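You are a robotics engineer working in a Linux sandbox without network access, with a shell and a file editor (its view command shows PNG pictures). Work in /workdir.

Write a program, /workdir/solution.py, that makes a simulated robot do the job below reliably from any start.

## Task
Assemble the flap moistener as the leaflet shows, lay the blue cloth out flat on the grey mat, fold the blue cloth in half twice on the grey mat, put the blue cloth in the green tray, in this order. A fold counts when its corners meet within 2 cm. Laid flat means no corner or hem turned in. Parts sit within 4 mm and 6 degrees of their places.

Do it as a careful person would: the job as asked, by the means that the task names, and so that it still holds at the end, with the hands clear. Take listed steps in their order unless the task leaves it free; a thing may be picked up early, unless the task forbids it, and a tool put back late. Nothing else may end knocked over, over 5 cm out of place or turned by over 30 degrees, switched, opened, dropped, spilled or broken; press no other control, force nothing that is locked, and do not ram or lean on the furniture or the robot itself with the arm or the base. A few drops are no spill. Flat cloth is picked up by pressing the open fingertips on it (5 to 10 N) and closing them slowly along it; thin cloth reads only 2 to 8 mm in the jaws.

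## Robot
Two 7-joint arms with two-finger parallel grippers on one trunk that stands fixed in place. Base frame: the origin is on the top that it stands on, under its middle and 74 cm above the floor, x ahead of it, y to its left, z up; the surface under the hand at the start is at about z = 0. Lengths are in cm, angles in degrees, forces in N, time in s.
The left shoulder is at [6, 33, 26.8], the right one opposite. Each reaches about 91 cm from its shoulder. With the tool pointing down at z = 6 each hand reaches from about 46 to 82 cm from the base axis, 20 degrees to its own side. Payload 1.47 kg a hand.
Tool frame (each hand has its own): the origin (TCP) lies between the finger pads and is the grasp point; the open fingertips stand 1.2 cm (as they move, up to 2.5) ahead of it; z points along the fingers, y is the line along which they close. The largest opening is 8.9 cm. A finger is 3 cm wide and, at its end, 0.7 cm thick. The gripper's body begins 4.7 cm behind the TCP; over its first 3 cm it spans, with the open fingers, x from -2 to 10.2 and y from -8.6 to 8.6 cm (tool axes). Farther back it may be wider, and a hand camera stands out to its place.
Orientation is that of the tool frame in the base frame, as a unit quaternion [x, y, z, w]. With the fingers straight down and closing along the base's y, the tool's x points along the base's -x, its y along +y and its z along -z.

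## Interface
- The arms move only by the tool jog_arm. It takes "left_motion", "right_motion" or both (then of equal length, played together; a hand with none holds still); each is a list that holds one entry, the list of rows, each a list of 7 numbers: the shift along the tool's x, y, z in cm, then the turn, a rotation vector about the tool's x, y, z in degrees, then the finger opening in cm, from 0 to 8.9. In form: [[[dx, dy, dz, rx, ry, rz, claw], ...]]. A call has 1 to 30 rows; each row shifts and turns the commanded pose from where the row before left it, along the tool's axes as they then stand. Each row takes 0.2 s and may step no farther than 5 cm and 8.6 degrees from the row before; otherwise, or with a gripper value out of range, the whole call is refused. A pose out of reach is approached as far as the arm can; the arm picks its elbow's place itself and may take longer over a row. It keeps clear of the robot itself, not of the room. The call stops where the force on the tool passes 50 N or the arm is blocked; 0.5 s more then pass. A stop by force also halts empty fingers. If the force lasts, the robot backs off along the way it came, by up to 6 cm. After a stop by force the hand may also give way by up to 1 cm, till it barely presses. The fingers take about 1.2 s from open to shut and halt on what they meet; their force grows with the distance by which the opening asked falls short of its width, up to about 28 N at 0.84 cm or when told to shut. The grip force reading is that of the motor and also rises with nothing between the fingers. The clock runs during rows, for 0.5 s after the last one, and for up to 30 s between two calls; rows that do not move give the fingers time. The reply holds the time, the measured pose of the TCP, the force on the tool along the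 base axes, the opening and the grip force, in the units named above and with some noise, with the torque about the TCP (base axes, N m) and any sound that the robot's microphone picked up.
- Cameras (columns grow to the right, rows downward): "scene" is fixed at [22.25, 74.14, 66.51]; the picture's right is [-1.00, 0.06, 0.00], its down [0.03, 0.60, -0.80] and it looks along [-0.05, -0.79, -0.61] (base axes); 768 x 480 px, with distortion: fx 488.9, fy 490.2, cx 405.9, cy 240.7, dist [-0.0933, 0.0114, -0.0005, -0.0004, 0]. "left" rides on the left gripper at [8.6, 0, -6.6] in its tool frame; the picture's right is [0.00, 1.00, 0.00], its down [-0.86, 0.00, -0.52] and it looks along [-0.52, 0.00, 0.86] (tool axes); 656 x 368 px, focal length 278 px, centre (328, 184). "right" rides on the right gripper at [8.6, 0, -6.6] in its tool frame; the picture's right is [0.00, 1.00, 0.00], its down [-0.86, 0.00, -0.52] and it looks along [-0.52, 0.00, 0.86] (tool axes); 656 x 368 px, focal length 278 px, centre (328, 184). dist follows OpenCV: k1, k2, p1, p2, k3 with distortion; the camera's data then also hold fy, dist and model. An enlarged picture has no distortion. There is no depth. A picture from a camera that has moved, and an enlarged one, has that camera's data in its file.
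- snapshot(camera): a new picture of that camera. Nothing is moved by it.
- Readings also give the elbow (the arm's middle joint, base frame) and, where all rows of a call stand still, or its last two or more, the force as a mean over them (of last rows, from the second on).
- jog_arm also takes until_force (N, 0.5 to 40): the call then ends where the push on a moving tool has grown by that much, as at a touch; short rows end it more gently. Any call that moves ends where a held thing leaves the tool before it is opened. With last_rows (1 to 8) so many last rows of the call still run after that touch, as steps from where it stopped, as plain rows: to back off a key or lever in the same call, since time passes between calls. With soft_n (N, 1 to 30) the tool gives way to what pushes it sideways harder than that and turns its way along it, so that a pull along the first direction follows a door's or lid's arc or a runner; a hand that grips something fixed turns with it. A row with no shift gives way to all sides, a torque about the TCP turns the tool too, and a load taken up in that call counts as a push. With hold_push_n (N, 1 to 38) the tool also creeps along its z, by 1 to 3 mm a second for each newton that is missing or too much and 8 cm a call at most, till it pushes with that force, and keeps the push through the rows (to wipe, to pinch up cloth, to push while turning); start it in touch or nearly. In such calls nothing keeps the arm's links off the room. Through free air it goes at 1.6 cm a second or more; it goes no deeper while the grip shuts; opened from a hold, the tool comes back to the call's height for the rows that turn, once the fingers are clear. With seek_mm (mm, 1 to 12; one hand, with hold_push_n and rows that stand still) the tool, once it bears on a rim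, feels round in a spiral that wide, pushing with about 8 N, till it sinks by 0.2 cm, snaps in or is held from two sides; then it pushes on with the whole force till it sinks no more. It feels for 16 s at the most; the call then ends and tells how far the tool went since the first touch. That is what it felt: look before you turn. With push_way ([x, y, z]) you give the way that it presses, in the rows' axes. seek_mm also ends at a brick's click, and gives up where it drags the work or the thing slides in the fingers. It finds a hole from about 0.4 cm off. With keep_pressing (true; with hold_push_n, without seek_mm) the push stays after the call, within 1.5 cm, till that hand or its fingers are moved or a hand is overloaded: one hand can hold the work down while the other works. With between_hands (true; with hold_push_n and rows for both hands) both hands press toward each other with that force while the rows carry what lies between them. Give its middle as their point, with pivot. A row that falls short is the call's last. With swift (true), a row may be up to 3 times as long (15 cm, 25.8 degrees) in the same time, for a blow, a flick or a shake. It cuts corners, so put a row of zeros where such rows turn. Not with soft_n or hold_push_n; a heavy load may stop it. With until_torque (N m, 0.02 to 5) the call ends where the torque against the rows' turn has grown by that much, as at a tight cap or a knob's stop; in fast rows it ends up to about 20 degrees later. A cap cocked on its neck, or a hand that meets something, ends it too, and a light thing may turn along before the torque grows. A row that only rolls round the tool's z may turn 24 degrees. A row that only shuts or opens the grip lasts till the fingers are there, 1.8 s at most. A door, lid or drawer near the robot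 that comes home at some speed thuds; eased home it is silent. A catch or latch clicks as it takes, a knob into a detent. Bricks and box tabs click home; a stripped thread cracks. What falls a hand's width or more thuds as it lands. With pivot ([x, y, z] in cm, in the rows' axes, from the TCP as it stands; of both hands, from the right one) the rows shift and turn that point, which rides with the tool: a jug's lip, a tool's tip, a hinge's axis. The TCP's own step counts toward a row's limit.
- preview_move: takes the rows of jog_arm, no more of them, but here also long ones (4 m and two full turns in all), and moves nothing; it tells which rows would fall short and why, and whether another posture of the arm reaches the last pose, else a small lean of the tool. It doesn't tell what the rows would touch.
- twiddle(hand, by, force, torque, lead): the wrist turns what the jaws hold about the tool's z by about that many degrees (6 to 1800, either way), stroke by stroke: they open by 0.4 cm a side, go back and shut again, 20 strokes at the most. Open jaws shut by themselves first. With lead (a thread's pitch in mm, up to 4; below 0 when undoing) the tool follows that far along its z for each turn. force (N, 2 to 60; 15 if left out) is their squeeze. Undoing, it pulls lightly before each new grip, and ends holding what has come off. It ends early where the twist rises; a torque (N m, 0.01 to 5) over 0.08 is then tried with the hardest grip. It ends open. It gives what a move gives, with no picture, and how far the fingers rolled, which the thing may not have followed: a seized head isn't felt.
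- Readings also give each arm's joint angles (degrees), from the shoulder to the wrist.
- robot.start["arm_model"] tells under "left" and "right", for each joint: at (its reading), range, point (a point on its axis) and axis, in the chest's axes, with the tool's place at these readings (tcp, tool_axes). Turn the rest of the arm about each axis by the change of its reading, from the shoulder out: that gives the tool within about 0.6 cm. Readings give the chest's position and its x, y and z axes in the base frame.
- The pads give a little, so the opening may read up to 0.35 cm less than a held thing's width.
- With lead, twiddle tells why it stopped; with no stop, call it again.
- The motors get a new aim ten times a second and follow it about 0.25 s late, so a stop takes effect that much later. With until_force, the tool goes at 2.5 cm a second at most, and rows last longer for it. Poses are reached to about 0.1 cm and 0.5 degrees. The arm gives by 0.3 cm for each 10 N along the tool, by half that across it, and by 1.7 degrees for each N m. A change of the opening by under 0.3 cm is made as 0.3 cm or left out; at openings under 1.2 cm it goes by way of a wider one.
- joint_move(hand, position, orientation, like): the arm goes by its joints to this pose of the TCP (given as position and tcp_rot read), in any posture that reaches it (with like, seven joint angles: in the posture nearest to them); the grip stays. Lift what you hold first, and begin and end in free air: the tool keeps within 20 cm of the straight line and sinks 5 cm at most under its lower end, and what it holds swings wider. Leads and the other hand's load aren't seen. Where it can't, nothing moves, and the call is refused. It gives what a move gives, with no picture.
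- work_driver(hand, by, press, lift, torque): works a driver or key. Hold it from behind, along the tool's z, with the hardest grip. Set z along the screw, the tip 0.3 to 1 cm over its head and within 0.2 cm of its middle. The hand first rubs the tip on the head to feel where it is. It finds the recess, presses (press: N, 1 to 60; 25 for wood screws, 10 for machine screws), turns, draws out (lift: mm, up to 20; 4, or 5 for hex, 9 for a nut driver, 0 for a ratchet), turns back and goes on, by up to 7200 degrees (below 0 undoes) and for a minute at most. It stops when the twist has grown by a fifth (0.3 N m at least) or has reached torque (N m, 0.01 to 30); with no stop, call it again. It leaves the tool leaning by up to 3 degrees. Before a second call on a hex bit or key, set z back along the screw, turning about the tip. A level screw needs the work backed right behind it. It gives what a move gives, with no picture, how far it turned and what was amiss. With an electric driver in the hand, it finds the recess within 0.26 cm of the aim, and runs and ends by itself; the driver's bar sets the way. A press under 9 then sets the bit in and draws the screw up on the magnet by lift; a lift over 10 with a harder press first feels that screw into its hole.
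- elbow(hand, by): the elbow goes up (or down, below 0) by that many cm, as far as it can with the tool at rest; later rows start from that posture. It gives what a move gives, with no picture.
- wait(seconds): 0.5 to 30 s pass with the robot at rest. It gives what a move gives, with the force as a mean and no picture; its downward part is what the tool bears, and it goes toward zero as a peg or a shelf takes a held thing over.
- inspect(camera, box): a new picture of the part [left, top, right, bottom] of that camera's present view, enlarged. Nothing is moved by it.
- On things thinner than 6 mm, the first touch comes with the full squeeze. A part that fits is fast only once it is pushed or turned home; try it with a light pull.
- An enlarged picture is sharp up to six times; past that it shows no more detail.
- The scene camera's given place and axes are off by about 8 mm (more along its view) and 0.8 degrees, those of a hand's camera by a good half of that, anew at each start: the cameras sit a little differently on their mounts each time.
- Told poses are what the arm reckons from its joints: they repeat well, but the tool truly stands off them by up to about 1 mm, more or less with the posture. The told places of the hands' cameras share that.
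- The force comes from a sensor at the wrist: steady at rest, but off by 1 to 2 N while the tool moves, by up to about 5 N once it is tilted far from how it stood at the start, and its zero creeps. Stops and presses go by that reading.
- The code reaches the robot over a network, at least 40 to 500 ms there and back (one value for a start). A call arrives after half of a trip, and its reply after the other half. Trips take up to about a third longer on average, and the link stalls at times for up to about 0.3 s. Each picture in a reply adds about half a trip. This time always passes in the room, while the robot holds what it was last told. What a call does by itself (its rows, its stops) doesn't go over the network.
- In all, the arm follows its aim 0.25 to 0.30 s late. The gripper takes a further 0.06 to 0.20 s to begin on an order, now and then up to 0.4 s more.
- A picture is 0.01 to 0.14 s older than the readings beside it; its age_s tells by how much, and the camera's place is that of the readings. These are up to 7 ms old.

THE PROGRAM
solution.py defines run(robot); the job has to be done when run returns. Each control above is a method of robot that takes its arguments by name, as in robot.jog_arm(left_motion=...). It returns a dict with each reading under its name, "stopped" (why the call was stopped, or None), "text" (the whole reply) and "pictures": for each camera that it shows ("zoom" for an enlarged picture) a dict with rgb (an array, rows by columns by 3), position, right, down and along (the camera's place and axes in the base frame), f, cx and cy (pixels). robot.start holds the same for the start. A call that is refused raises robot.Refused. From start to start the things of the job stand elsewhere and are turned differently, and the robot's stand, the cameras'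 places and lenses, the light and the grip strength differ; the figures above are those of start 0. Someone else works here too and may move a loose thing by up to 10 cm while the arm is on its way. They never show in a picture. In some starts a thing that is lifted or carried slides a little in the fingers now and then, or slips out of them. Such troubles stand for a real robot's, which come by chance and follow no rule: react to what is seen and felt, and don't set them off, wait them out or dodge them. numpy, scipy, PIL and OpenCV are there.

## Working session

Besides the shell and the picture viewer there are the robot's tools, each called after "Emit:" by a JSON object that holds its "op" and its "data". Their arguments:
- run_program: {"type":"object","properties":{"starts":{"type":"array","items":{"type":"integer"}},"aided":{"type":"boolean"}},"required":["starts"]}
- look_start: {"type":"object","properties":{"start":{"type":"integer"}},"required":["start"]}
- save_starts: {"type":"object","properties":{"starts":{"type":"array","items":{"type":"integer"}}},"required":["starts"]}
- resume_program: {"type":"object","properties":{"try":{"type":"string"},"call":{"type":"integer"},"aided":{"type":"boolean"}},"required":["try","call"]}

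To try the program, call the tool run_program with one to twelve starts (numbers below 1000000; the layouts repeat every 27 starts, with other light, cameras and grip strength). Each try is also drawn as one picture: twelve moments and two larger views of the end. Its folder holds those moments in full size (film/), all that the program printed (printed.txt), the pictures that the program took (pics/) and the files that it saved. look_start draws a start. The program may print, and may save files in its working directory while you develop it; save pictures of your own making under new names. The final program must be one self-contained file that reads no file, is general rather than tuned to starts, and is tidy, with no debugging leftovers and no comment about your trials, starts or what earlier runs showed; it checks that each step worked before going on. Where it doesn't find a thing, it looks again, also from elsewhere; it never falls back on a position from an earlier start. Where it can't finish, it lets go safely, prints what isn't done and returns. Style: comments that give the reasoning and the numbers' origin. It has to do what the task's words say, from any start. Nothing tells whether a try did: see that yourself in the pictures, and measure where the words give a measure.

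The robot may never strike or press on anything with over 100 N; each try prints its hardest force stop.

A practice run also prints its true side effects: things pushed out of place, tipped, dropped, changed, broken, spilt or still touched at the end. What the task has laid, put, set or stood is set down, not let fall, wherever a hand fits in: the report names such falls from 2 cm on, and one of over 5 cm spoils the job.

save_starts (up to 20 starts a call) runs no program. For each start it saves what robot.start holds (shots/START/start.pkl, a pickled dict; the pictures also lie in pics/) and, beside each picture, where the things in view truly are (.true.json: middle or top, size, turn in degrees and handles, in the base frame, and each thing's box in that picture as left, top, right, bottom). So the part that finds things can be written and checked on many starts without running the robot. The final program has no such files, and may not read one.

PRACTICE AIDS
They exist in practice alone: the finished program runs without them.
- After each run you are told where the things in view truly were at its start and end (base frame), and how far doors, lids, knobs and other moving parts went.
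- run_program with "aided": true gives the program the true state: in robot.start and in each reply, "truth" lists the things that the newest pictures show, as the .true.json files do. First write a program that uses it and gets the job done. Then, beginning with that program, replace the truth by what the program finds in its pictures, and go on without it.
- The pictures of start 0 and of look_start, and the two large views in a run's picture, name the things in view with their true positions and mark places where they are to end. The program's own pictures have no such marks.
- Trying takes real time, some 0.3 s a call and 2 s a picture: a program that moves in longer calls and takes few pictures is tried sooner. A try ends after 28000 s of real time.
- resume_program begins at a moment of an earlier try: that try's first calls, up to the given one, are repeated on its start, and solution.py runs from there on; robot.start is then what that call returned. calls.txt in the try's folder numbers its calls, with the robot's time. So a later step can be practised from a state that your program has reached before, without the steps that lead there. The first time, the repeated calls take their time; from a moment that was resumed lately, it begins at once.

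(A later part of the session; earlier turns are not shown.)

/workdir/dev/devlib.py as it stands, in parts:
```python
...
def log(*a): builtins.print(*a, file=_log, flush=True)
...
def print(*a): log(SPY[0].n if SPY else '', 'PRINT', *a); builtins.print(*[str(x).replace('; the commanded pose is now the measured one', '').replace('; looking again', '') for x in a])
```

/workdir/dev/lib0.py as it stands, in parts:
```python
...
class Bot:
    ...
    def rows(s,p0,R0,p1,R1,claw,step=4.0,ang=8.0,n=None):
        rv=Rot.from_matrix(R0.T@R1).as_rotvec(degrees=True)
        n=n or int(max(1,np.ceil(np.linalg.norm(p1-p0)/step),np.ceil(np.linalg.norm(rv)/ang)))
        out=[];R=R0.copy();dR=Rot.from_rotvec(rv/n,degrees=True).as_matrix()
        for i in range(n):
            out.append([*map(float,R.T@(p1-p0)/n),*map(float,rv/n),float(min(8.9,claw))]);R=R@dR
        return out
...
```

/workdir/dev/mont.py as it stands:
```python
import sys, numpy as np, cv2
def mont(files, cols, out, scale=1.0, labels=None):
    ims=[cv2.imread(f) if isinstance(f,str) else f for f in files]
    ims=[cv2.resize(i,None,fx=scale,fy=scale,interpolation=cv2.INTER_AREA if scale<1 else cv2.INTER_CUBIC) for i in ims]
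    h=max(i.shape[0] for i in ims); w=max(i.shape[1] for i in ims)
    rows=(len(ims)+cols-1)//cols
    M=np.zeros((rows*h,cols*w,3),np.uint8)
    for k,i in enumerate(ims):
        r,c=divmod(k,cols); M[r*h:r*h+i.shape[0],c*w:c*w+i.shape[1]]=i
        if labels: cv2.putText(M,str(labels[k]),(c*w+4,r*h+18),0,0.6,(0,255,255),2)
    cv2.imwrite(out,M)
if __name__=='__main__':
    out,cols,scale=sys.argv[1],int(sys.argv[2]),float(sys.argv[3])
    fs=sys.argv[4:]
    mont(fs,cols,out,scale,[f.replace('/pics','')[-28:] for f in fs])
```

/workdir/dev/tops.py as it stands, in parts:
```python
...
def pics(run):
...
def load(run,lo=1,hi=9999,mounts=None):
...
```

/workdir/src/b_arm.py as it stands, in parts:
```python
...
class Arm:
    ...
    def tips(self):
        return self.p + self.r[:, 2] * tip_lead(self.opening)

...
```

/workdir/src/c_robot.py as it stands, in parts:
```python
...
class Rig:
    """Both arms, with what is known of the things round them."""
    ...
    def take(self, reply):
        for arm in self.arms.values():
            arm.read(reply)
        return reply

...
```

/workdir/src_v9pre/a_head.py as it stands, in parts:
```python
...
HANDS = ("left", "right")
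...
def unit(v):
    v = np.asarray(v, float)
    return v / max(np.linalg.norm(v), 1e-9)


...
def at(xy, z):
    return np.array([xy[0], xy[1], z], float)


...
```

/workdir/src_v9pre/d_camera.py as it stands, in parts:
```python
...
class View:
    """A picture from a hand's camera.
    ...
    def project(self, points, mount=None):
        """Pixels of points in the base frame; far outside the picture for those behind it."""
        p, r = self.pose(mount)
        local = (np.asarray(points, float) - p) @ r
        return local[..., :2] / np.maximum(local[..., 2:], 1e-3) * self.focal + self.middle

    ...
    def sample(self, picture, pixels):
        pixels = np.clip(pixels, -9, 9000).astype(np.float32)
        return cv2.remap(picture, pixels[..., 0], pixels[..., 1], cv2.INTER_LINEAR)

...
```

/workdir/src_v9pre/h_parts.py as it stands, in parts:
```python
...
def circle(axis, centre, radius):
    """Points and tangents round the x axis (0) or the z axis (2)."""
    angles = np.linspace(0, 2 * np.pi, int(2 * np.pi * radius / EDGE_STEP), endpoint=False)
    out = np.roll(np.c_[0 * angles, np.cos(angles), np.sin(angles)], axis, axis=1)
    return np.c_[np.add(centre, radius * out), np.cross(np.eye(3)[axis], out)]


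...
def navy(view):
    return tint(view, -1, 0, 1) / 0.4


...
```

```bash
cd /workdir/dev; cat > t_x.py <<'EOF'
from tops import *
import glob, re
rb=type('R',(),{})(); rb.start=pickle.load(open('/workdir/shots/1/start.pkl','rb')); rig=Rig(rb); ims=[];lab=[]; rows=[]
for run in sorted(glob.glob('/workdir/runs/073*')):
    M=pickle.load(open(run+'/mounts.pkl','rb')); T={int(l.split()[0]):l.split() for l in open(run+'/log.txt') if 'TRIAL' in l}; prev=[]
    for d in pics(run):
        h=d['tag']
        if d['n'] in T and h in HANDS:
            t=T[d['n']]; rig.take(d['read']); arm=rig.arms[h]; arm.mount[:]=M[h]; v=View(d['pic'],arm,[])
            c=next(x for x in d['truth'] if x['name']=='blue cloth'); tip=arm.tips()[:2]
            inward=unit(arm.r[:2,1]); inward*=np.sign(inward@(np.array(c['centre'][:2])-tip)); depth=5.6 if t[2]=='C' else 3.9
            corner=tip-inward*(1.5+depth); pts=np.array([at(corner+inward*s,0.15) for s in np.arange(0,8)]); px=v.project(pts)
            b=v.sample(navy(v),px[None])[0]; rows.append((t[3],t[2],run[-2:],d['n'],b))
            if t[3]=='MISS' and len(ims)<9 or t[2]=='C' and len(ims) in (2,5,9,10,11) :
                im=np.ascontiguousarray(v.rgb[...,::-1])
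                for p in px: cv2.circle(im,p.astype(int).tolist(),2,(0,0,255),-1)
                ims.append(im[:,120:540]); lab.append('%s %s %d'%(t[2],t[3],d['n']))
mont(ims[:12],4,'/workdir/view/a.png',0.8,lab)
for r in sorted(rows,key=lambda r:r[:2]):
    if r[0]=='MISS' or r[1]=='C' or r[4][:5].max()>0.35: print(*r[:4],' '.join('%.1f'%x for x in r[4]))
EOF
OMP_NUM_THREADS=1 python3 t_x.py
```

```text
MISS A t1 185 0.3 0.3 0.3 1.5 1.3 1.4 1.4 1.4
MISS A 13 260 0.3 0.3 0.3 0.4 1.6 1.6 1.7 1.5
MISS B t1 256 0.3 0.3 0.3 1.6 1.5 1.4 1.3 1.0
MISS B 10 244 0.3 0.3 1.4 1.4 1.4 1.5 1.2 1.2
MISS B 10 291 0.3 0.3 0.3 1.6 1.6 1.6 0.7 1.2
MISS B 11 182 0.2 0.3 0.3 1.5 1.5 1.5 0.8 1.1
MISS B 11 233 0.3 0.3 0.3 1.4 1.5 1.2 1.3 1.1
MISS B 13 206 0.4 0.4 1.5 1.5 1.5 1.5 0.9 1.1
MISS B 15 218 0.1 0.3 0.4 0.5 1.6 1.7 1.0 0.9
MISS B 19 182 0.3 0.3 1.4 1.5 1.5 1.6 1.1 0.9
MISS B 19 301 0.3 0.3 0.4 1.6 1.6 1.7 1.0 1.0
MISS B t5 160 0.3 0.2 1.4 1.5 1.5 1.4 1.3 1.2
MISS B t7 291 0.3 0.3 0.3 0.3 0.3 0.3 1.0 1.2
MISS D 11 266 0.3 0.3 0.4 1.5 1.4 1.4 0.7 0.8
MISS D 13 293 0.3 0.3 0.3 1.5 1.6 1.7 1.0 1.4
MISS D 15 251 0.4 0.4 0.4 0.5 0.5 1.7 1.3 1.0
ok A t1 304 0.3 0.4 0.4 0.4 0.9 1.7 1.6 0.6
ok A 10 226 0.3 0.3 0.3 0.4 0.3 0.6 1.0 1.0
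ok A 10 277 0.3 0.3 0.3 0.4 1.3 1.4 1.0 0.9
ok A 15 153 0.3 0.3 0.4 0.4 0.4 1.2 1.1 1.0
ok A 15 204 0.1 0.4 0.4 0.4 0.4 0.4 1.1 1.0
ok A 16 308 0.3 0.3 0.3 0.4 0.4 0.3 1.1 1.1
ok A 19 236 0.3 0.3 0.3 0.4 0.4 1.1 0.9 1.5
ok A 21 242 0.3 0.3 0.3 0.4 0.4 1.1 0.8 0.9
ok A 23 229 0.3 0.3 0.4 0.3 0.3 1.4 1.1 1.3
ok B t1 206 0.3 0.3 0.4 0.3 0.4 1.3 1.1 1.1
ok B 15 171 0.3 0.4 0.4 0.4 0.4 1.4 0.9 0.8
ok B 15 269 0.2 0.3 0.4 0.4 0.4 1.3 1.1 1.2
ok B 16 209 0.4 0.3 0.3 0.3 0.3 1.7 1.1 1.3
ok B 21 210 0.3 0.3 0.3 0.4 0.4 1.3 0.9 1.0
ok B 21 260 0.3 0.3 0.3 0.4 0.6 1.3 1.5 1.5
ok B 21 307 0.0 0.3 0.3 0.3 0.4 1.0 0.8 1.0
ok C t1 224 0.3 0.3 0.3 0.3 0.3 0.3 0.6 1.0
ok C t1 271 0.3 0.3 0.3 0.3 0.3 0.4 1.3 0.8
ok C 10 258 0.3 0.3 0.3 0.3 0.3 0.4 1.3 1.3
ok C 10 309 0.0 0.3 0.3 0.3 0.3 0.3 0.3 0.8
ok C 11 200 0.2 0.3 0.3 0.3 0.3 0.3 0.3 0.6
ok C 11 247 0.3 0.3 0.3 0.3 0.3 0.3 1.5 1.5
ok C 11 298 0.3 0.3 0.3 0.3 0.3 0.3 0.3 0.9
ok C 13 227 0.3 0.3 0.3 0.3 0.3 0.4 0.4 0.9
ok C 13 278 0.3 0.3 0.4 0.4 0.4 0.3 0.3 1.0
ok C 14 142 0.3 0.3 0.3 0.3 0.3 0.3 0.2 1.2
ok C 14 261 0.2 0.3 0.2 0.2 0.3 0.3 0.4 0.9
ok C 15 185 0.3 0.3 0.4 0.3 0.4 0.4 0.5 1.7
ok C 15 235 -0.0 0.0 0.1 0.3 0.4 0.3 0.4 1.1
ok C 15 287 0.1 0.3 0.3 0.3 0.4 0.5 0.4 1.3
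ok C 16 228 0.3 0.3 0.3 0.4 0.3 0.4 0.3 0.4
ok C 16 276 0.3 0.3 0.3 0.3 0.4 0.3 0.3 0.4
ok C 19 203 0.3 0.3 0.3 0.3 0.3 0.4 0.4 0.9
ok C 19 254 0.3 0.3 0.3 0.3 0.3 1.5 1.5 1.5
ok C 21 156 0.3 0.3 0.3 0.3 0.4 0.4 0.4 0.9
ok C 21 274 0.3 0.3 0.3 0.3 0.3 0.4 1.1 1.4
ok C 23 261 0.3 0.3 0.3 0.3 0.3 0.3 0.4 1.2
ok C t5 182 0.2 0.2 0.2 0.2 0.2 0.2 0.4 1.9
ok C t5 234 0.2 0.3 0.2 0.2 0.2 0.3 0.3 0.6
ok C t7 188 0.3 0.3 0.4 0.3 0.4 0.4 0.4 1.2
ok C t7 306 0.1 0.1 0.2 0.1 0.2 0.2 0.2 0.2
ok D t1 239 0.3 0.3 0.3 0.4 0.5 1.4 1.0 0.8
ok D 10 324 0.3 0.3 0.3 0.3 0.4 0.8 1.1 1.4
ok D 13 246 0.3 0.4 0.4 0.3 0.3 1.4 0.9 1.2
ok D 15 132 0.4 0.4 0.4 0.4 0.4 0.8 1.1 1.4
ok D 15 306 0.0 0.1 0.1 0.4 0.5 1.1 0.7 1.0
ok D 19 222 0.3 0.3 0.3 0.3 1.1 1.0 1.0 1.2
ok D 19 269 0.3 0.3 0.4 0.4 0.4 0.6 1.0 1.4
ok D 21 178 0.3 0.3 0.4 0.3 0.3 1.7 1.0 1.0
ok D 21 228 0.3 0.4 0.3 0.3 0.3 0.6 1.0 1.4
ok D t7 260 0.3 0.3 0.3 1.4 1.5 1.6 0.7 1.2
```

View /workdir/view/a.png

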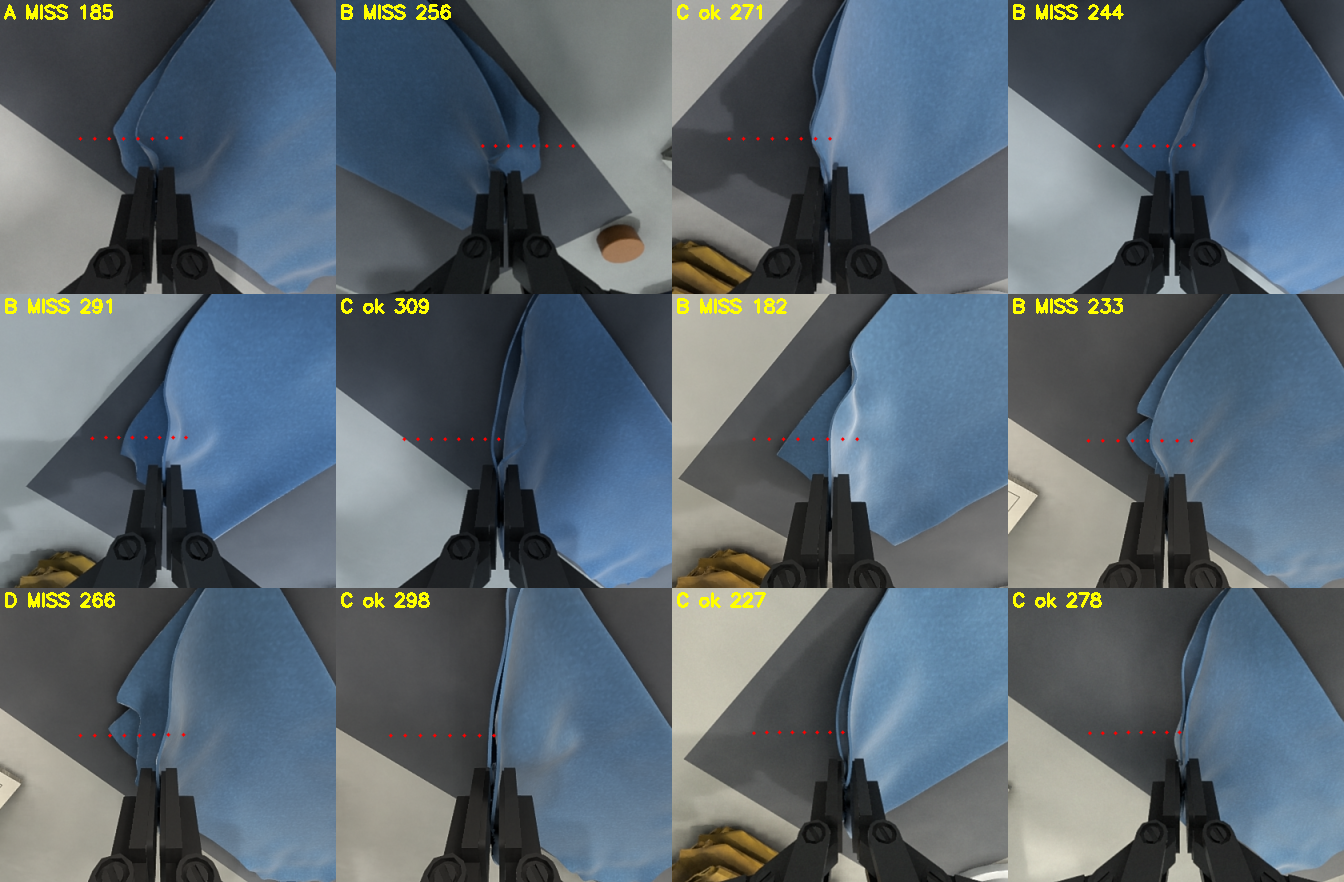

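```bash
cd /workdir; cat src/i_assemble.py
```

```text
# ---------------------------------------------------------------------------------------------
# Assembling the moistener
# ---------------------------------------------------------------------------------------------

HOVER = 6.5      # from this far over a grasp the hand's camera has the part in mid picture
LIFT = 1.3       # parts are carried this low, so that one that slips out comes to no harm
LYING = (9, 9, 0.2, 0.6, 0.6, 30)      # spreads for a part that lies on the level
ASKEW = (9, 9, 1.0, 8, 8, 30)          # and for one that may have landed on something


def grasp_pose(part, origin, side, pitch):
    """The tool's pose with the jaws shut on a part whose origin is there."""
    r = hand_down(side, pitch)
    return origin + UP * part.grip - r[:, 2] * tip_lead(part.width), r


def sides_for(part, yaw):
    """The headings of the camera with which a hand holds a part in line with this yaw."""
    return (yaw + 90, yaw - 90) if part.round else (yaw, yaw + 180)


class Assembly:
    """The leaflet's steps: the well on the foot, then wick, roller and collar on the well."""

    def __init__(self, rig, mat, views):
        self.rig, self.mat = rig, mat
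        self.foot, self.well, self.wick, self.roller, self.collar = self.parts = (
            Foot(), Well(), Wick(), Roller(), Collar())
        self.built, known = [self.foot], []
        self.tried = []          # (part, arm, side): after a failure, another way goes first
        for part in (self.foot, self.well, self.wick, self.collar, self.roller):
            part.put(*search(views, part, (28, 0), 70, known)[0][1:])
            known.append(part)
        self.rig.obstacles["chock"] = Box(self.roller.p, self.roller.yaw, 5.5, 5.5, 1.2)
        self.note()

    def note(self):
        self.rig.obstacles.update({part.name: part.box() for part in self.parts})

    def others(self, part):
        return [other for other in self.parts if other is not part]

    def bearer(self, part):
        return self.foot if part is self.well else self.well

    # ---- finding ----

    def sight(self, arm, part, spans, spreads=LYING, view=None):
        """Correct a part's pose from where the hand is; False if it is not there."""
        view = view or self.rig.look(arm, part.corners(spans[0]))
        spans = (*spans[:5], 0 if part.round else spans[5])
        screens = [other for other in self.others(part) if dist(other.p, part.p) < 15
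                   and not (part in self.built and other in self.built)]
        found = Fit(view, part, spreads, screens=screens).adopt(spans)
        self.note()
        return found

    def examine(self, part, spans, spreads=LYING):
        """Like sight(), with whichever idle hand gets the best view."""
        view = self.rig.look_down(part.corners(1.0), 25, enlarge=True)
        return self.sight(None, part, spans, spreads, view)

    def hunt(self, part):
        """Find a part that is not where it was: round that place first, then all over the top."""
        last, views, tried = at(part.p, 0), [], []
        taken = [other for other in self.others(part) if other not in self.built]
        rounds = [[last], [last], [last + at(22 * way(a), 0) for a in (0, 90, 180, 270)]]
        for spots, reach in zip(rounds, (16, 25, 50)):
            for spot in spots:
                try:
                    views.append(self.rig.look_down(
                        Box(spot, 0, 16, 16, 1).corners()[::2], 45,
                        not_from=views[-1].pose()[0] if views else None))
                except Trouble:
                    continue
            for score, xy, yaw in search(views, part, last, reach, taken)[:3] if views else ():
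                if score < 0.12 or any(dist(xy, other) < 1.5 for other in tried):
                    continue
                tried.append(xy)
                part.put(xy, yaw, part.p[2] if part in self.built else None)
                try:
                    if self.examine(part, (2, 2, 0, 0, 0, 18), ASKEW):
                        return
                except Trouble:
                    continue
            part.put(last, part.yaw, part.p[2])
        raise Trouble(f"the {part.name} is not to be found")

    def find(self, part):
        """Find a part anew: where it was left, or askew on its place, or wherever it has got to."""
        last, bearer = (part.p, part.yaw, part.p[2]), self.bearer(part)
        for place in (last, (bearer.p, bearer.yaw, self.seat_of(part)[2] + 0.6)):
            part.put(*place)
            with contextlib.suppress(Trouble):
                if self.examine(part, (2, 2, 0.8, 0, 0, 18), ASKEW):
                    return
        part.put(*last[:2])
        self.hunt_base()
        self.hunt(part)

    def hunt_base(self):
        """Find the foot, with what stands on it; the well shows best once it is there."""
        lead = self.built[min(len(self.built) - 1, 1)]
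        if not self.examine(lead, (2, 2, 0, 0, 0, 18)):
            self.hunt(lead)
        self.align(lead)

    def align(self, lead):
        """Have the parts that are built so far stand where this one of them is seen."""
        for part in self.built:
            part.put(lead.p, lead.yaw, 0 if part is self.foot else self.seat_of(part)[2])
        self.note()

    def seat_of(self, part):
        return self.bearer(part).p + UP * part.seat

    # ---- choosing a hand ----

    def room(self, arm, part, origin, side, pitch, skip):
        """The clearance for taking or leaving a part there, and for hovering over that place."""
        (p, r), least = grasp_pose(part, origin, side, pitch), 2.5
        other = self.rig.fixed_bulk(self.rig.other(arm))
        for rise in (0, HOVER):
            room, q = self.rig.best_posture(arm, p + UP * rise, r, part.width + part.spare, skip,
                                            other)
            if q is None:
                return room
            least = min(least, room)
        return least - max(abs(q[6]) - 110, 0) / 40

    def placings(self, arm, part, pitch, seat, yaw):
        """(clearance, side) of the better way round for this hand to put a part in its place."""
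        skip = [other.name for other in (part, *self.built, self.well)]
        return max((self.room(arm, part, seat, side, pitch, skip)
                    - abs(wrap(side - side_of(arm.r))) / 900 * arm.busy, side)
                   for side in sides_for(part, yaw))

    def takings(self, part):
        """{(arm, pitch): (clearance, side)} for the ways to take a part where it lies."""
        sides = range(0, 360, 30) if part.round else (part.yaw, part.yaw + 180)
        skip = [part.name] + [other.name for other in self.built if dist(other.p, part.p) < 4]
        skip += ["chock"] * (part is self.roller)
        return {(arm, pitch): max((self.room(arm, part, part.p, side, pitch, skip) - abs(pitch) / 30
                                   - self.tried.count((part, arm, round(side / 45) % 8)) / 2, side)
                                  for side in sides)
                for arm in self.rig.arms.values() for pitch in part.pitches}

    def best_way(self, part, takings, seat, yaw):
        """(clearance, arm, side, pitch) of the best way to take a part and put it in place."""
        best = (-99.0, None, 0, 0)
        for (arm, pitch), (room, side) in sorted(takings.items(), key=lambda item: -item[1][0]):
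            if room > best[0]:
                room = min(room, self.placings(arm, part, pitch, seat, yaw)[0] - abs(pitch) / 30)
                best = max(best, (room, arm, side, pitch), key=lambda way_: way_[0])
        return best

    # ---- sliding ----

    def make_room(self):
        """Slide the foot a little if the hands cannot work at it, or if it is in the cloth's way."""
        foot, rest = self.foot, self.parts[1:]
        takings = {part: self.takings(part) for part in rest}
        limits = {part: min(max(takings[part].values())[0], 1.3) for part in rest}

        def lack(xy):
            """How much less room the hands have at a foot there than they have anyway."""
            return max(limits[part] - self.best_way(
                part, takings[part], at(xy, part.seat + (part is not self.well)), foot.yaw)[0]
                for part in rest)

        # The flat cloth may need the end of the mat that is farthest from the mast.
        along = way(self.mat[2]) * np.sign(way(self.mat[2]) @ self.mat[:2])
        bed = Box(self.mat[:2] + along * (MAT_SIZE[0] - CLOTH_SIDE) / 2, self.mat[2], CLOTH_SIDE, CLOTH_SIDE, 1)

        def crowding(xy):
            return max(12 - bed.distance(at(xy, 0.5)[None])[0], 0) / 6

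        for _ in range(3):
            now = max(lack(foot.p), 0) + crowding(foot.p)
            if now < 0.5:
                return
            slides = []
            for wall, aside in itertools.product(range(0, 360, 90), (0, 25, -25)):
                for length in (3, 6, 9, 13):
                    end = foot.p[:2] + length * way(foot.yaw + wall + aside)
                    lane = self.lane(foot, end)
                    if lane < 0:
                        break
                    cost = (max(lack(end), 0) + length / 30 + abs(aside) / 100 + max(1.3 - lane, 0)
                            + max(crowding(end), (25 - dist(end, self.mat[:2])) / 6))
                    # The foot is heavy, so the fingertips draw it by a wall of its pocket.
                    slides.append((cost, end, way(foot.yaw + wall) * (1.9 if wall % 180 else 3.3)))
            if not any(cost < now and self.slide(foot, end, offset)
                       for cost, end, offset in sorted(slides, key=lambda slide: slide[0])[:6]):
                return
            self.hunt_base()

    def draw_out(self, part, now):
        """Slide a part that is hemmed in to where a hand has more room than `now`, if there is any."""
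        lying, ends = part.p, []
        for bearing, length in itertools.product(range(0, 360, 30), (4, 8)):
            end = lying[:2] + length * way(bearing)
            if self.lane(part, end) > 0.8:
                part.p = at(end, lying[2])
                room = self.best_way(part, self.takings(part), self.seat_of(part), self.bearer(part).yaw)[0]
                ends.append((min(room, 1.5) - length / 20, end))
                part.p = lying
        return any(room > now + 0.7 and self.slide(part, end)
                   for room, end in sorted(ends, key=lambda end: -end[0])[:4])

    def lane(self, part, end):
        """The least gap to other things that a part has at the end and midway of a slide."""
        rim = part.outline[::3, :3] @ part.r.T * (1, 1, 0) + UP * 0.9
        points = np.vstack([rim + at(part.p[:2] + (end - part.p[:2]) * s, 0) for s in (0.5, 1)])
        return self.rig.free(points, [part.name])

    def slide(self, part, end, offset=np.zeros(2)):
        """Draw a part to `end` with the shut fingertips pressed on it, this far off its middle.

        False if no hand can. Between the well's high walls the fingers have to stand upright.
        """
        rig, walled = self.rig, dist(part.p[:2], self.well.p[:2]) < 2.5
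        start = at(part.p[:2] + offset, part.p[2] + part.floor)
        shift, high = at(end - part.p[:2] + unit(offset) * 0.3, 0), UP * (8 if walled else 4)
        along = heading(offset) if offset.any() else (self.well if walled else part).yaw
        skip, options = [other.name for other in self.parts if dist(other.p, part.p) < 4], []
        for arm, side, lean in itertools.product(
                rig.arms.values(), range(90, 450, 180 if offset.any() else 90), LEANS[:1] if walled else LEANS):
            p, r, _ = tip_pose(start, along + side, 0, lean)
            other = rig.fixed_bulk(rig.other(arm))
            room = min(rig.best_posture(arm, p + step, r, 0, skip, other)[0] for step in (0 * UP, high, shift))
            options.append((min(room, 2) - np.linalg.norm(lean) / 30 - (side % 180 == 0) / 3, arm, p, r))
        room, arm, p, r = max(options, key=lambda option: option[0])
        if room < -1:
            return False
        rig.travel(arm, p + high, r, 0, skip)
        rig.move(arm, p + (5.5 if walled else 1.2) * UP)
        rig.move(arm, p - 0.5 * UP, step=0.25, until_force=2.5)
        if arm.p[2] - p[2] < 0.95:
            rig.move(arm, arm.aim_p + shift, step=0.4, hold_push_n=3)
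            part.p = at(end, part.p[2])
        rig.move(arm, arm.aim_p + at(unit(offset) * -0.4, 0.4))
        rig.move(arm, arm.aim_p + high + 2 * UP, step=1.5)
        self.note()
        return True

    # ---- taking and placing ----

    def take(self, part):
        """Pick a part up; returns the arm and its pitch."""
        rig = self.rig
        for _ in range(4):
            room, arm, side, pitch = self.best_way(part, self.takings(part), self.seat_of(part),
                                                   self.bearer(part).yaw)
            if room < -0.7 and part.p[2] < 0.5 and part is not self.roller and self.draw_out(part, room):
                self.find(part)
                continue
            if room < -1.5:
                raise Trouble(f"no hand can take the {part.name} to its place")
            p, r = grasp_pose(part, part.p, side, pitch)
            self.tried.append((part, arm, round(side / 45) % 8))
            rig.travel(arm, p + HOVER * UP, r, part.width + part.spare)
            before, yaw = part.p, part.yaw
            if not self.sight(arm, part, (2, 2, 0, 0, 0, 18), LYING if part.p[2] < 0.5 else ASKEW):
                self.hunt(part)
            elif dist(before, part.p) < 1.2 and (part.round or abs(wrap(yaw - part.yaw)) < 10):
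                break
        else:
            raise Trouble(f"the {part.name} does not stay put")
        p, r = grasp_pose(part, part.p, side + (0 if part.round else wrap(part.yaw - yaw)), pitch)
        rig.move(arm, p + UP * (part.size[2] - part.grip + 1.0), r)
        if rig.move(arm, p, step=0.4, until_force=4):
            raise Trouble(f"the fingers met something beside the {part.name}")
        rig.settle(arm, p, r, 0.08)
        # Asking for 1 cm less than the width gives the full squeeze.
        rig.move(arm, claw=part.width - 1.0)
        if not -0.6 < arm.opening - part.width < 0.35:
            raise Trouble(f"the jaws did not shut on the {part.name}")
        arm.busy, self.held = True, (arm.r.T @ (part.p - arm.p), arm.r.T @ part.r)
        if rig.move(arm, p + UP * (LIFT + 1.2 * (part is self.roller)), step=0.8):
            raise Trouble(f"the {part.name} slipped")
        return arm, pitch

    def follow_hand(self, arm, part):
        part.p, part.r = arm.p + arm.r @ self.held[0], arm.r @ self.held[1]

    def carry(self, arm, part, origin, side, pitch):
        """Bring the held part's origin to a place, as low over the top as the things allow."""
        self.follow_hand(arm, part)
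        hull = part.hull()[::4]
        r = hand_down(side, pitch)
        self.rig.travel(arm, origin - r @ self.held[0], r, skip=[part.name],
                        load=np.c_[(hull - arm.p) @ arm.r, np.zeros(len(hull))])

    def free_spot(self, arm, part, near, lengths, side, pitch):
        """The spot of the top nearest the held part, at one of these lengths from a point."""
        self.follow_hand(arm, part)
        hull = (part.hull()[::4] - part.p) @ arm.r @ hand_down(side, pitch).T
        things = [thing for name, thing in self.rig.obstacles.items() if name != part.name]
        for length in lengths:
            spots = [at(near[:2] + length * way(bearing), 0) for bearing in range(0, 360, 15)]
            for spot in sorted(spots, key=lambda spot: dist(spot, part.p)):
                if (min(thing.distance(hull + spot).min() for thing in things) > 1.2
                        and self.room(arm, part, spot + UP * LIFT, side, pitch, [part.name]) > 1):
                    return spot
        return None

    def see_held(self, arm, part):
        """Measure how the part sits in the fingers now: it may have slid or turned in them."""
        self.follow_hand(arm, part)
        view, fits = self.rig.look(arm, part.corners(1.2)), []
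        for sink, spans in ((0, (0.6, 0, 0.6, 0, 9, 0)), (1.2, (2.0, 0, 1.8, 0, 30, 0))):
            part.p = part.p + sink * arm.r[:, 2]
            fit = Fit(view, part, (3, 0.1, 1.0, 0.7, 12, 0.7), arm.r)
            if fit.adopt(spans):
                fits.append((fit.share - sink / 20, arm.r.T @ (part.p - arm.p), arm.r.T @ part.r))
            self.follow_hand(arm, part)
            if fit.share > 0.75:
                break
        if not fits:
            raise Trouble(f"the {part.name} is not seen in the fingers")
        self.held = max(fits, key=lambda fitted: fitted[0])[1:]
        self.follow_hand(arm, part)

    def aim(self, arm, part, origin, yaw):
        """The tool's pose that has the held part level, in line with this yaw and its origin there."""
        along = part.r[:, 0]
        if part.round:
            along = np.cross(np.cross(part.r[:, 2], arm.r[:, 1]), part.r[:, 2])
        top = np.cross(along, np.cross(UP, along)) if part is self.roller else part.r[:, 2]
        want = at(way(heading(along) + wrap(yaw - heading(along), 180)), 0)
        swing = Rotation.align_vectors([want, UP], [unit(along), unit(top)])[0].as_matrix()
        half = part.size[2] / 2
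        return origin + UP * half + swing @ (arm.p - part.middle()), swing @ arm.r

    def place(self, arm, part, pitch):
        """Set the held part into its place and let go."""
        rig, bearer = self.rig, self.bearer(part)
        for attempt in range(5):
            room, side = self.placings(arm, part, pitch, self.seat_of(part), bearer.yaw)
            if room < -1.5:
                raise Trouble(f"this hand cannot put the {part.name} in its place")
            beside = self.free_spot(arm, part, bearer.p, (8, 10, 12, 14), side, pitch)
            if beside is not None and dist(part.p[:2], bearer.p[:2]) > 15:
                self.carry(arm, part, beside + UP * LIFT, side, pitch)
                self.see_held(arm, part)
            # Held a little high and back, the part leaves its place open to the camera.
            self.carry(arm, part, at(bearer.p[:2] - way(side) * (1.5 if room > 1.5 else 0),
                                     bearer.p[2] + part.entry + 2.5), side, pitch)
            self.see_held(arm, part)
            view = rig.look(arm, bearer.corners(1.0))
            view.hide(part.hull())
            screens = [other for other in self.built if other is not bearer]
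            fit = Fit(view, bearer, LYING, screens=screens, least=0.25)
            if not fit.adopt((0.4, 0.4, 0, 0, 0, 3)):
                if beside is not None:
                    self.carry(arm, part, beside + UP * LIFT, side, pitch)
                self.hunt_base()
                continue
            seat = self.seat_of(part)
            p, r = self.aim(arm, part, seat, bearer.yaw)
            upright = grasp_pose(part, seat, side_of(r), pitch)
            if dist(p, upright[0]) > (0.75 if part.round else 1.6) or np.linalg.norm(
                    rotvec(r.T @ upright[1])) > (9 if part.round else 18):
                raise Trouble(f"the {part.name} has slid too far in the fingers")
            if self.insert(arm, part, p, r):
                return
        raise Trouble(f"the {part.name} does not go into its place")

    def insert(self, arm, part, p, r):
        """Lower the held part to its place; there let go and rise. False if it is held up."""
        rig, over = self.rig, p + UP * (part.entry - part.seat + 0.5)
        if rig.move(arm, at(over, arm.aim_p[2]), r, step=1.5) or rig.move(arm, over, step=1.5):
            raise Trouble(f"the {part.name} slipped")
        rig.settle(arm, over, r)
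        stopped = rig.move(arm, p + UP * (part.short - 0.15), step=0.15, until_force=5)
        if stopped and "left the tool" in stopped:
            raise Trouble(f"the {part.name} slipped")
        if arm.p[2] - p[2] > part.short + 0.3:
            rig.move(arm, over + 1.5 * UP, step=1.5)
            return False
        if stopped:
            rig.move(arm, arm.p + 0.05 * UP)
        opening = part.width + (0.3 if part.round else part.spare)
        rig.jog({arm: [(arm.aim_p, arm.aim_r, opening)]})
        arm.busy = False
        rig.move(arm, over + UP * (0.5 - part.grip), step=0.8)
        rig.move(arm, p + UP * (HOVER + 1), claw=part.width + part.spare)
        return True

    def in_place(self, part, arm=None):
        """Look whether a part sits in its place, to better than the task's 4 mm and 6 degrees."""
        bearer = self.bearer(part)
        view = (self.rig.look(arm, bearer.corners(1.0)) if arm else
                self.rig.look_down(bearer.corners(1.0), 25, enlarge=True))
        part.put(bearer.p, bearer.yaw, self.seat_of(part)[2])
        if part.round:
            # Only the wick's top shows, which tells little of its height and lean. But down in the
            # well it can only lie level, so what matters is whether it lies in the middle.
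            if not Fit(view, bearer, LYING).adopt((0.8, 0.8, 0, 0, 0, 6)):
                return False
            part.put(bearer.p, bearer.yaw, self.seat_of(part)[2])
            fit = Fit(view, part, (9, 9, 0.06, 0.5, 0.5, 30), screens=self.built, least=0.3)
            return fit.adopt((1.6, 1.6, 0, 0, 0, 0)) and dist(part.p, self.seat_of(part)) < 0.36
        seen = Fit(view, part, (9, 9, 0.6, 4, 4, 30), screens=self.built, least=0.3).adopt(
            (1.6, 1.6, 0.8, 0, 0, 12))
        miss = part.middle() - self.seat_of(part) - UP * part.size[2] / 2
        lean = abs(part.r[2, 0]) if part is self.roller else np.hypot(*part.r[:2, 2])
        # The other parts lie level at the right height only when they are in their places.
        return (seen and np.hypot(*miss[:2]) < 0.5 and abs(miss[2]) < 0.3 and lean < np.radians(4)
                and abs(wrap(part.yaw - bearer.yaw, 180)) < 4)

    def let_go(self, part):
        """After trouble: set down whatever is still held, and take the hands away."""
        for arm in self.rig.arms.values():
            if arm.busy:
                if arm.opening > part.width - 0.7:
                    self.set_down(arm, part)
                self.follow_hand(arm, part)
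                part.put(part.p, part.yaw)
            with contextlib.suppress(Trouble):
                self.rig.move(arm, at(arm.aim_p, max(arm.aim_p[2], 9)), step=2)
        self.note()
        self.rig.regroup()

    def set_down(self, arm, part):
        """Stand the held part on the nearest free spot of the top and open the jaws."""
        rig, side = self.rig, side_of(arm.r)
        self.follow_hand(arm, part)
        with contextlib.suppress(Trouble):
            spot = self.free_spot(arm, part, part.p, (0, 4, 8, 12, 16, 22), side, 0)
            if spot is not None and dist(spot[:2], part.p[:2]) > 1:
                self.carry(arm, part, at(spot, part.p[2] + 2), side, 0)
                self.follow_hand(arm, part)
            rig.move(arm, *self.aim(arm, part, at(part.p, min(part.p[2], 3)), part.yaw), step=2)
        with contextlib.suppress(Trouble):
            rig.move(arm, at(arm.aim_p, 0), step=0.3, until_force=4)
        rig.jog({arm: [(arm.aim_p, arm.aim_r, part.width + part.spare)]})

    def add(self, part):
        """One step of the leaflet, done anew until the part is seen in its place."""
        for attempt in range(8):
            try:
                if attempt:
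                    self.find(part)
                if part.round and dist(part.p, self.seat_of(part)) < 1.9:
                    # The jaws cannot get round a wick that lies in the well: they push it instead.
                    arm = None
                    if not self.in_place(part) and not self.slide(part, self.well.p[:2]):
                        raise Trouble("no hand can get at the wick")
                else:
                    arm, pitch = self.take(part)
                    self.place(arm, part, pitch)
                if self.in_place(part, arm) or self.in_place(part):
                    self.built.append(part)
                    return self.align(self.well)
                print(f"{part.name}: not seen in its place; looking again")
            except Trouble as trouble:
                print(f"{part.name}: {trouble}; looking again")
                self.let_go(part)
        raise Trouble(f"the {part.name} is not in its place")

    def build(self):
        self.hunt_base()
        self.make_room()
        for part in self.parts[1:]:
            self.add(part)
```

```bash
cd /workdir; awk '$1>=92 && $1<=205' runs/071_start17/log.txt | cut -c1-150 | sed 's/  */ /g' | head -50; awk '$1>=96 && $1<=152' runs/071_start17/spy.txt | grep -v "snapshot\|inspect" | cut -d' ' -f1,4- | sed 's/ q\[[^]]*\]//; s/jog_arm //' | cut -c1-170
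```

```text
97 insert roller True 
98 adopt roller 0.97 [ 10.73 -11.7 3.6 ] yaw 121.1 tilt 0.4 moved [-0.1 -0.14 0.11] 
98 in_place roller True [-0.09 0.16 0.11] 
100 adopt collar 0.75 [ 39.4 -18.58 0.17] yaw 114.0 tilt 0.4 moved [0.2 0.23 0.17] 
105 PRINT collar: the jaws did not shut on the collar; looking again
112 adopt collar 0.30 [ 39.4 -18.58 0.17] yaw 114.0 tilt 0.0 moved [0. 0. 0.] 
114 adopt collar 0.57 [ 10.9 -11.65 5.47] yaw 121.0 tilt 10.5 moved [ 0. -0.18 -0.54] 
116 adopt collar 0.64 [ 10.87 -11.59 5.33] yaw 121.1 tilt 10.6 moved [-0.04 0.06 -0.13] 
121 take collar left pitch 0 open 5.61 
123 adopt collar 0.53 [ 10. -10.22 9.6 ] yaw 121.2 tilt 10.7 moved [0. 0. 0.] 
123 adopt collar 0.46 [ 10. -10.22 8.4 ] yaw 121.2 tilt 10.7 moved [0. 0. 0.] 
123 PRINT collar: the collar is not seen in the fingers; looking again
134 adopt collar 0.41 [ 21.94 -10.87 0. ] yaw 121.3 tilt 0.0 moved [0. 0. 0.] 
136 adopt collar 0.71 [ 11.21 -11.33 4.2 ] yaw 121.3 tilt 2.5 moved [ 0.38 0.23 -1.8 ] 
140 adopt collar 0.61 [ 11.71 -12.46 4.65] yaw 120.6 tilt 5.4 moved [ 0.47 -1.18 0.45] 
144 adopt collar 0.56 [ 11.76 -12.53 4.79] yaw 118.6 tilt 10.6 moved [-0. -0. 0.14] 
148 PRINT collar: the jaws did not shut on the collar; looking again
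156 adopt collar 0.78 [ 11.2 -11.26 4.55] yaw 121.1 tilt 5.4 moved [-0.6 1.23 -0.24] 
161 adopt collar 0.63 [ 11.84 -12.7 4.8 ] yaw 120.9 tilt 7.2 moved [ 0.64 -1.46 0.25] 
164 adopt collar 0.60 [ 10.51 -10.71 5.18] yaw 121.8 tilt 6.2 moved [-1.3 1.98 0.38] 
168 adopt collar 0.55 [ 10.51 -10.71 5.18] yaw 121.8 tilt 6.2 moved [0. 0. 0.] 
172 adopt collar 0.41 [ 22.31 -11.51 0. ] yaw 120.0 tilt 0.0 moved [0. 0. 0.] 
174 adopt collar 0.37 [ 19.31 -12.11 0. ] yaw 114.0 tilt 0.0 moved [0. 0. 0.] 
180 adopt collar 0.43 [19.61 -9.11 0. ] yaw 30.0 tilt 0.0 moved [0. 0. 0.] 
192 adopt collar 0.80 [ 43.45 -24.22 0.11] yaw 116.3 tilt 1.8 moved [ 0.24 -0.93 0.11] 
192 hunt collar (7s)
194 adopt collar 0.88 [ 43.49 -24.22 0.07] yaw 116.4 tilt 0.3 moved [ 0.04 0.02 -0.04] 
198 take collar right pitch 0 open 5.68 (9s)
200 adopt collar 0.73 [ 22.86 -11.58 1.3 ] yaw -59.0 tilt 0.1 moved [ 0.01 -0.01 0. ] 
200 adopt collar 0.72 [ 22.86 -11.58 1.3 ] yaw -59.0 tilt 0.1 moved [ 0.01 -0.01 -1.2 ] 
202 adopt collar 0.84 [ 10.08 -10.25 9.65] yaw -59.0 tilt 0.4 moved [-0.04 -0.01 -0.03] 
203 adopt well 0.40 [ 10.82 -11.54 1. ] yaw 120.9 tilt 0.0 moved [0. 0. 0.] 
204 PRINT collar: no hand gets a view of [ 11. -12. 4.]; looking again
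96 {} L2 p[10.79, -11.6, 9.72] f[-0.3, 0.1, -0.7] o5.39
97 {} L2 p[10.77, -11.56, 14.8] f[0.1, -0.2, 0.4] o5.39
99 {} L8 p[39.18, -18.8, 8.97] f[-0.3, 0.1, 0.1] o7.33
101 {} L2 p[39.34, -18.51, 4.44] f[-0.1, 0.1, 0.0] o7.33
102 {'until_force': 4} L5 p[39.44, -18.58, 2.59] f[-0.3, -0.2, -0.1] o7.33
103 {} L1 p[39.42, -18.55, 2.56] f[0.0, 0.3, 0.0] o7.33
104 {} L1 p[39.4, -18.54, 2.61] f[-0.2, -0.3, -0.1] o7.33
105 {} L1 p[39.4, -18.54, 2.61] f[-0.1, -0.1, -0.1] o4.73
106 {} L4 p[39.26, -18.52, 8.97] f[-0.7, -0.2, -0.5] o4.73
107 {} R1 p[40.6, -52.99, 35.98] f[0.2, 0.1, 0.4] o5.63
108 {'until_force': 8} L1 p[39.31, -18.5, 12.03] f[-0.2, -0.1, 0.1] o4.73
109 {} L9 p[26.0, -1.5, 35.99] f[0.1, 0.1, 0.1] o4.73
110 {} R2 p[40.6, -52.97, 35.98] f[0.2, 0.1, 0.4] o5.63
111 {} L8 p[34.97, -15.93, 16.18] f[-0.3, 0.4, 0.1] o8.89
113 {} L8 p[8.22, -6.95, 22.1] f[-0.2, -0.3, -0.3] o8.89
115 {} L5 p[10.92, -11.59, 14.46] f[-0.2, 0.1, -0.1] o7.28
117 {} L2 p[10.91, -11.57, 9.57] f[-0.1, -0.2, 0.0] o7.28
118 {'until_force': 4} L5 p[10.89, -11.54, 7.83] f[0.1, -0.1, 0.0] o7.28
119 {} L1 p[10.89, -11.65, 7.75] f[0.2, -0.2, -0.1] o7.28
120 {} L1 p[10.84, -11.67, 7.78] f[-2.1, -1.4, 0.4] o5.61
121 {} L2 p[10.86, -11.6, 9.05] f[0.1, -0.2, -3.1] o5.61
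122 {} L3 p[9.97, -10.3, 12.05] f[0.1, -0.4, -3.8] o5.61
124 {} L4 p[21.98, -10.29, 14.04] f[1.0, 0.2, -3.1] o5.61
125 {} L5 p[22.38, -10.56, 6.61] f[-4.7, -1.2, 16.9] o5.68
126 {'until_force': 4} L23 p[22.18, -10.66, 6.34] f[-0.1, -0.4, -3.6] o5.76 stopped in row 3 (left hand): the force on the tool changed by as much as was asked; the comma
127 {} L1 p[22.25, -10.66, 6.37] f[-0.1, -0.3, 0.0] o7.33
128 {} L2 p[22.3, -10.65, 9.06] f[0.1, -0.9, -0.1] o7.33
129 {} R1 p[40.6, -52.99, 35.98] f[0.3, 0.1, 0.4] o5.63
130 {'until_force': 8} L1 p[22.36, -10.57, 12.15] f[0.1, -0.4, -0.3] o7.33
131 {} L8 p[26.07, -1.54, 36.1] f[-0.4, 0.3, -0.4] o7.33
132 {} R2 p[40.6, -52.99, 35.98] f[0.1, 0.0, 0.4] o5.63
133 {} L7 p[22.01, -5.76, 16.08] f[-0.2, -0.4, -0.2] o8.89
135 {} L4 p[13.51, -7.1, 22.08] f[0.0, -0.8, -0.2] o8.89
137 {} L12 p[27.25, 11.84, 36.06] f[-0.2, -0.2, -0.1] o8.89
138 {} R18 p[11.21, -11.43, 13.0] f[0.6, -0.2, 0.7] o7.33
139 joint_move {} R0 p[11.19, -11.35, 13.13] f[0.1, 0.0, 0.3] o7.33
141 {} R12 p[44.6, -22.66, 36.04] f[0.1, 0.3, 0.2] o7.33
142 joint_move {} R0 p[44.64, -22.61, 35.97] f[0.2, -0.2, 0.6] o7.33
143 {} L10 p[11.72, -12.46, 13.59] f[0.4, 0.0, 0.0] o7.28
145 {} L2 p[11.77, -12.59, 9.02] f[-0.3, -0.1, 0.1] o7.28
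146 {'until_force': 4} L5 p[11.84, -12.57, 7.22] f[0.0, -0.4, 0.2] o7.28
147 {} L1 p[11.75, -12.53, 7.22] f[0.1, -0.5, 0.0] o7.28
148 {} L1 p[11.75, -12.53, 7.22] f[0.1, -0.4, 0.1] o4.69
149 {} L1 p[11.77, -12.48, 9.08] f[-0.1, -0.1, -0.4] o4.69
150 {} R1 p[44.63, -22.62, 36.0] f[0.3, -0.1, 0.4] o7.33
151 {'until_force': 8} L1 p[11.68, -12.48, 12.11] f[-0.6, -0.3, 0.0] o4.69
152 {} L8 p[16.33, -5.41, 35.99] f[0.1, -0.7, 0.0] o4.69
```

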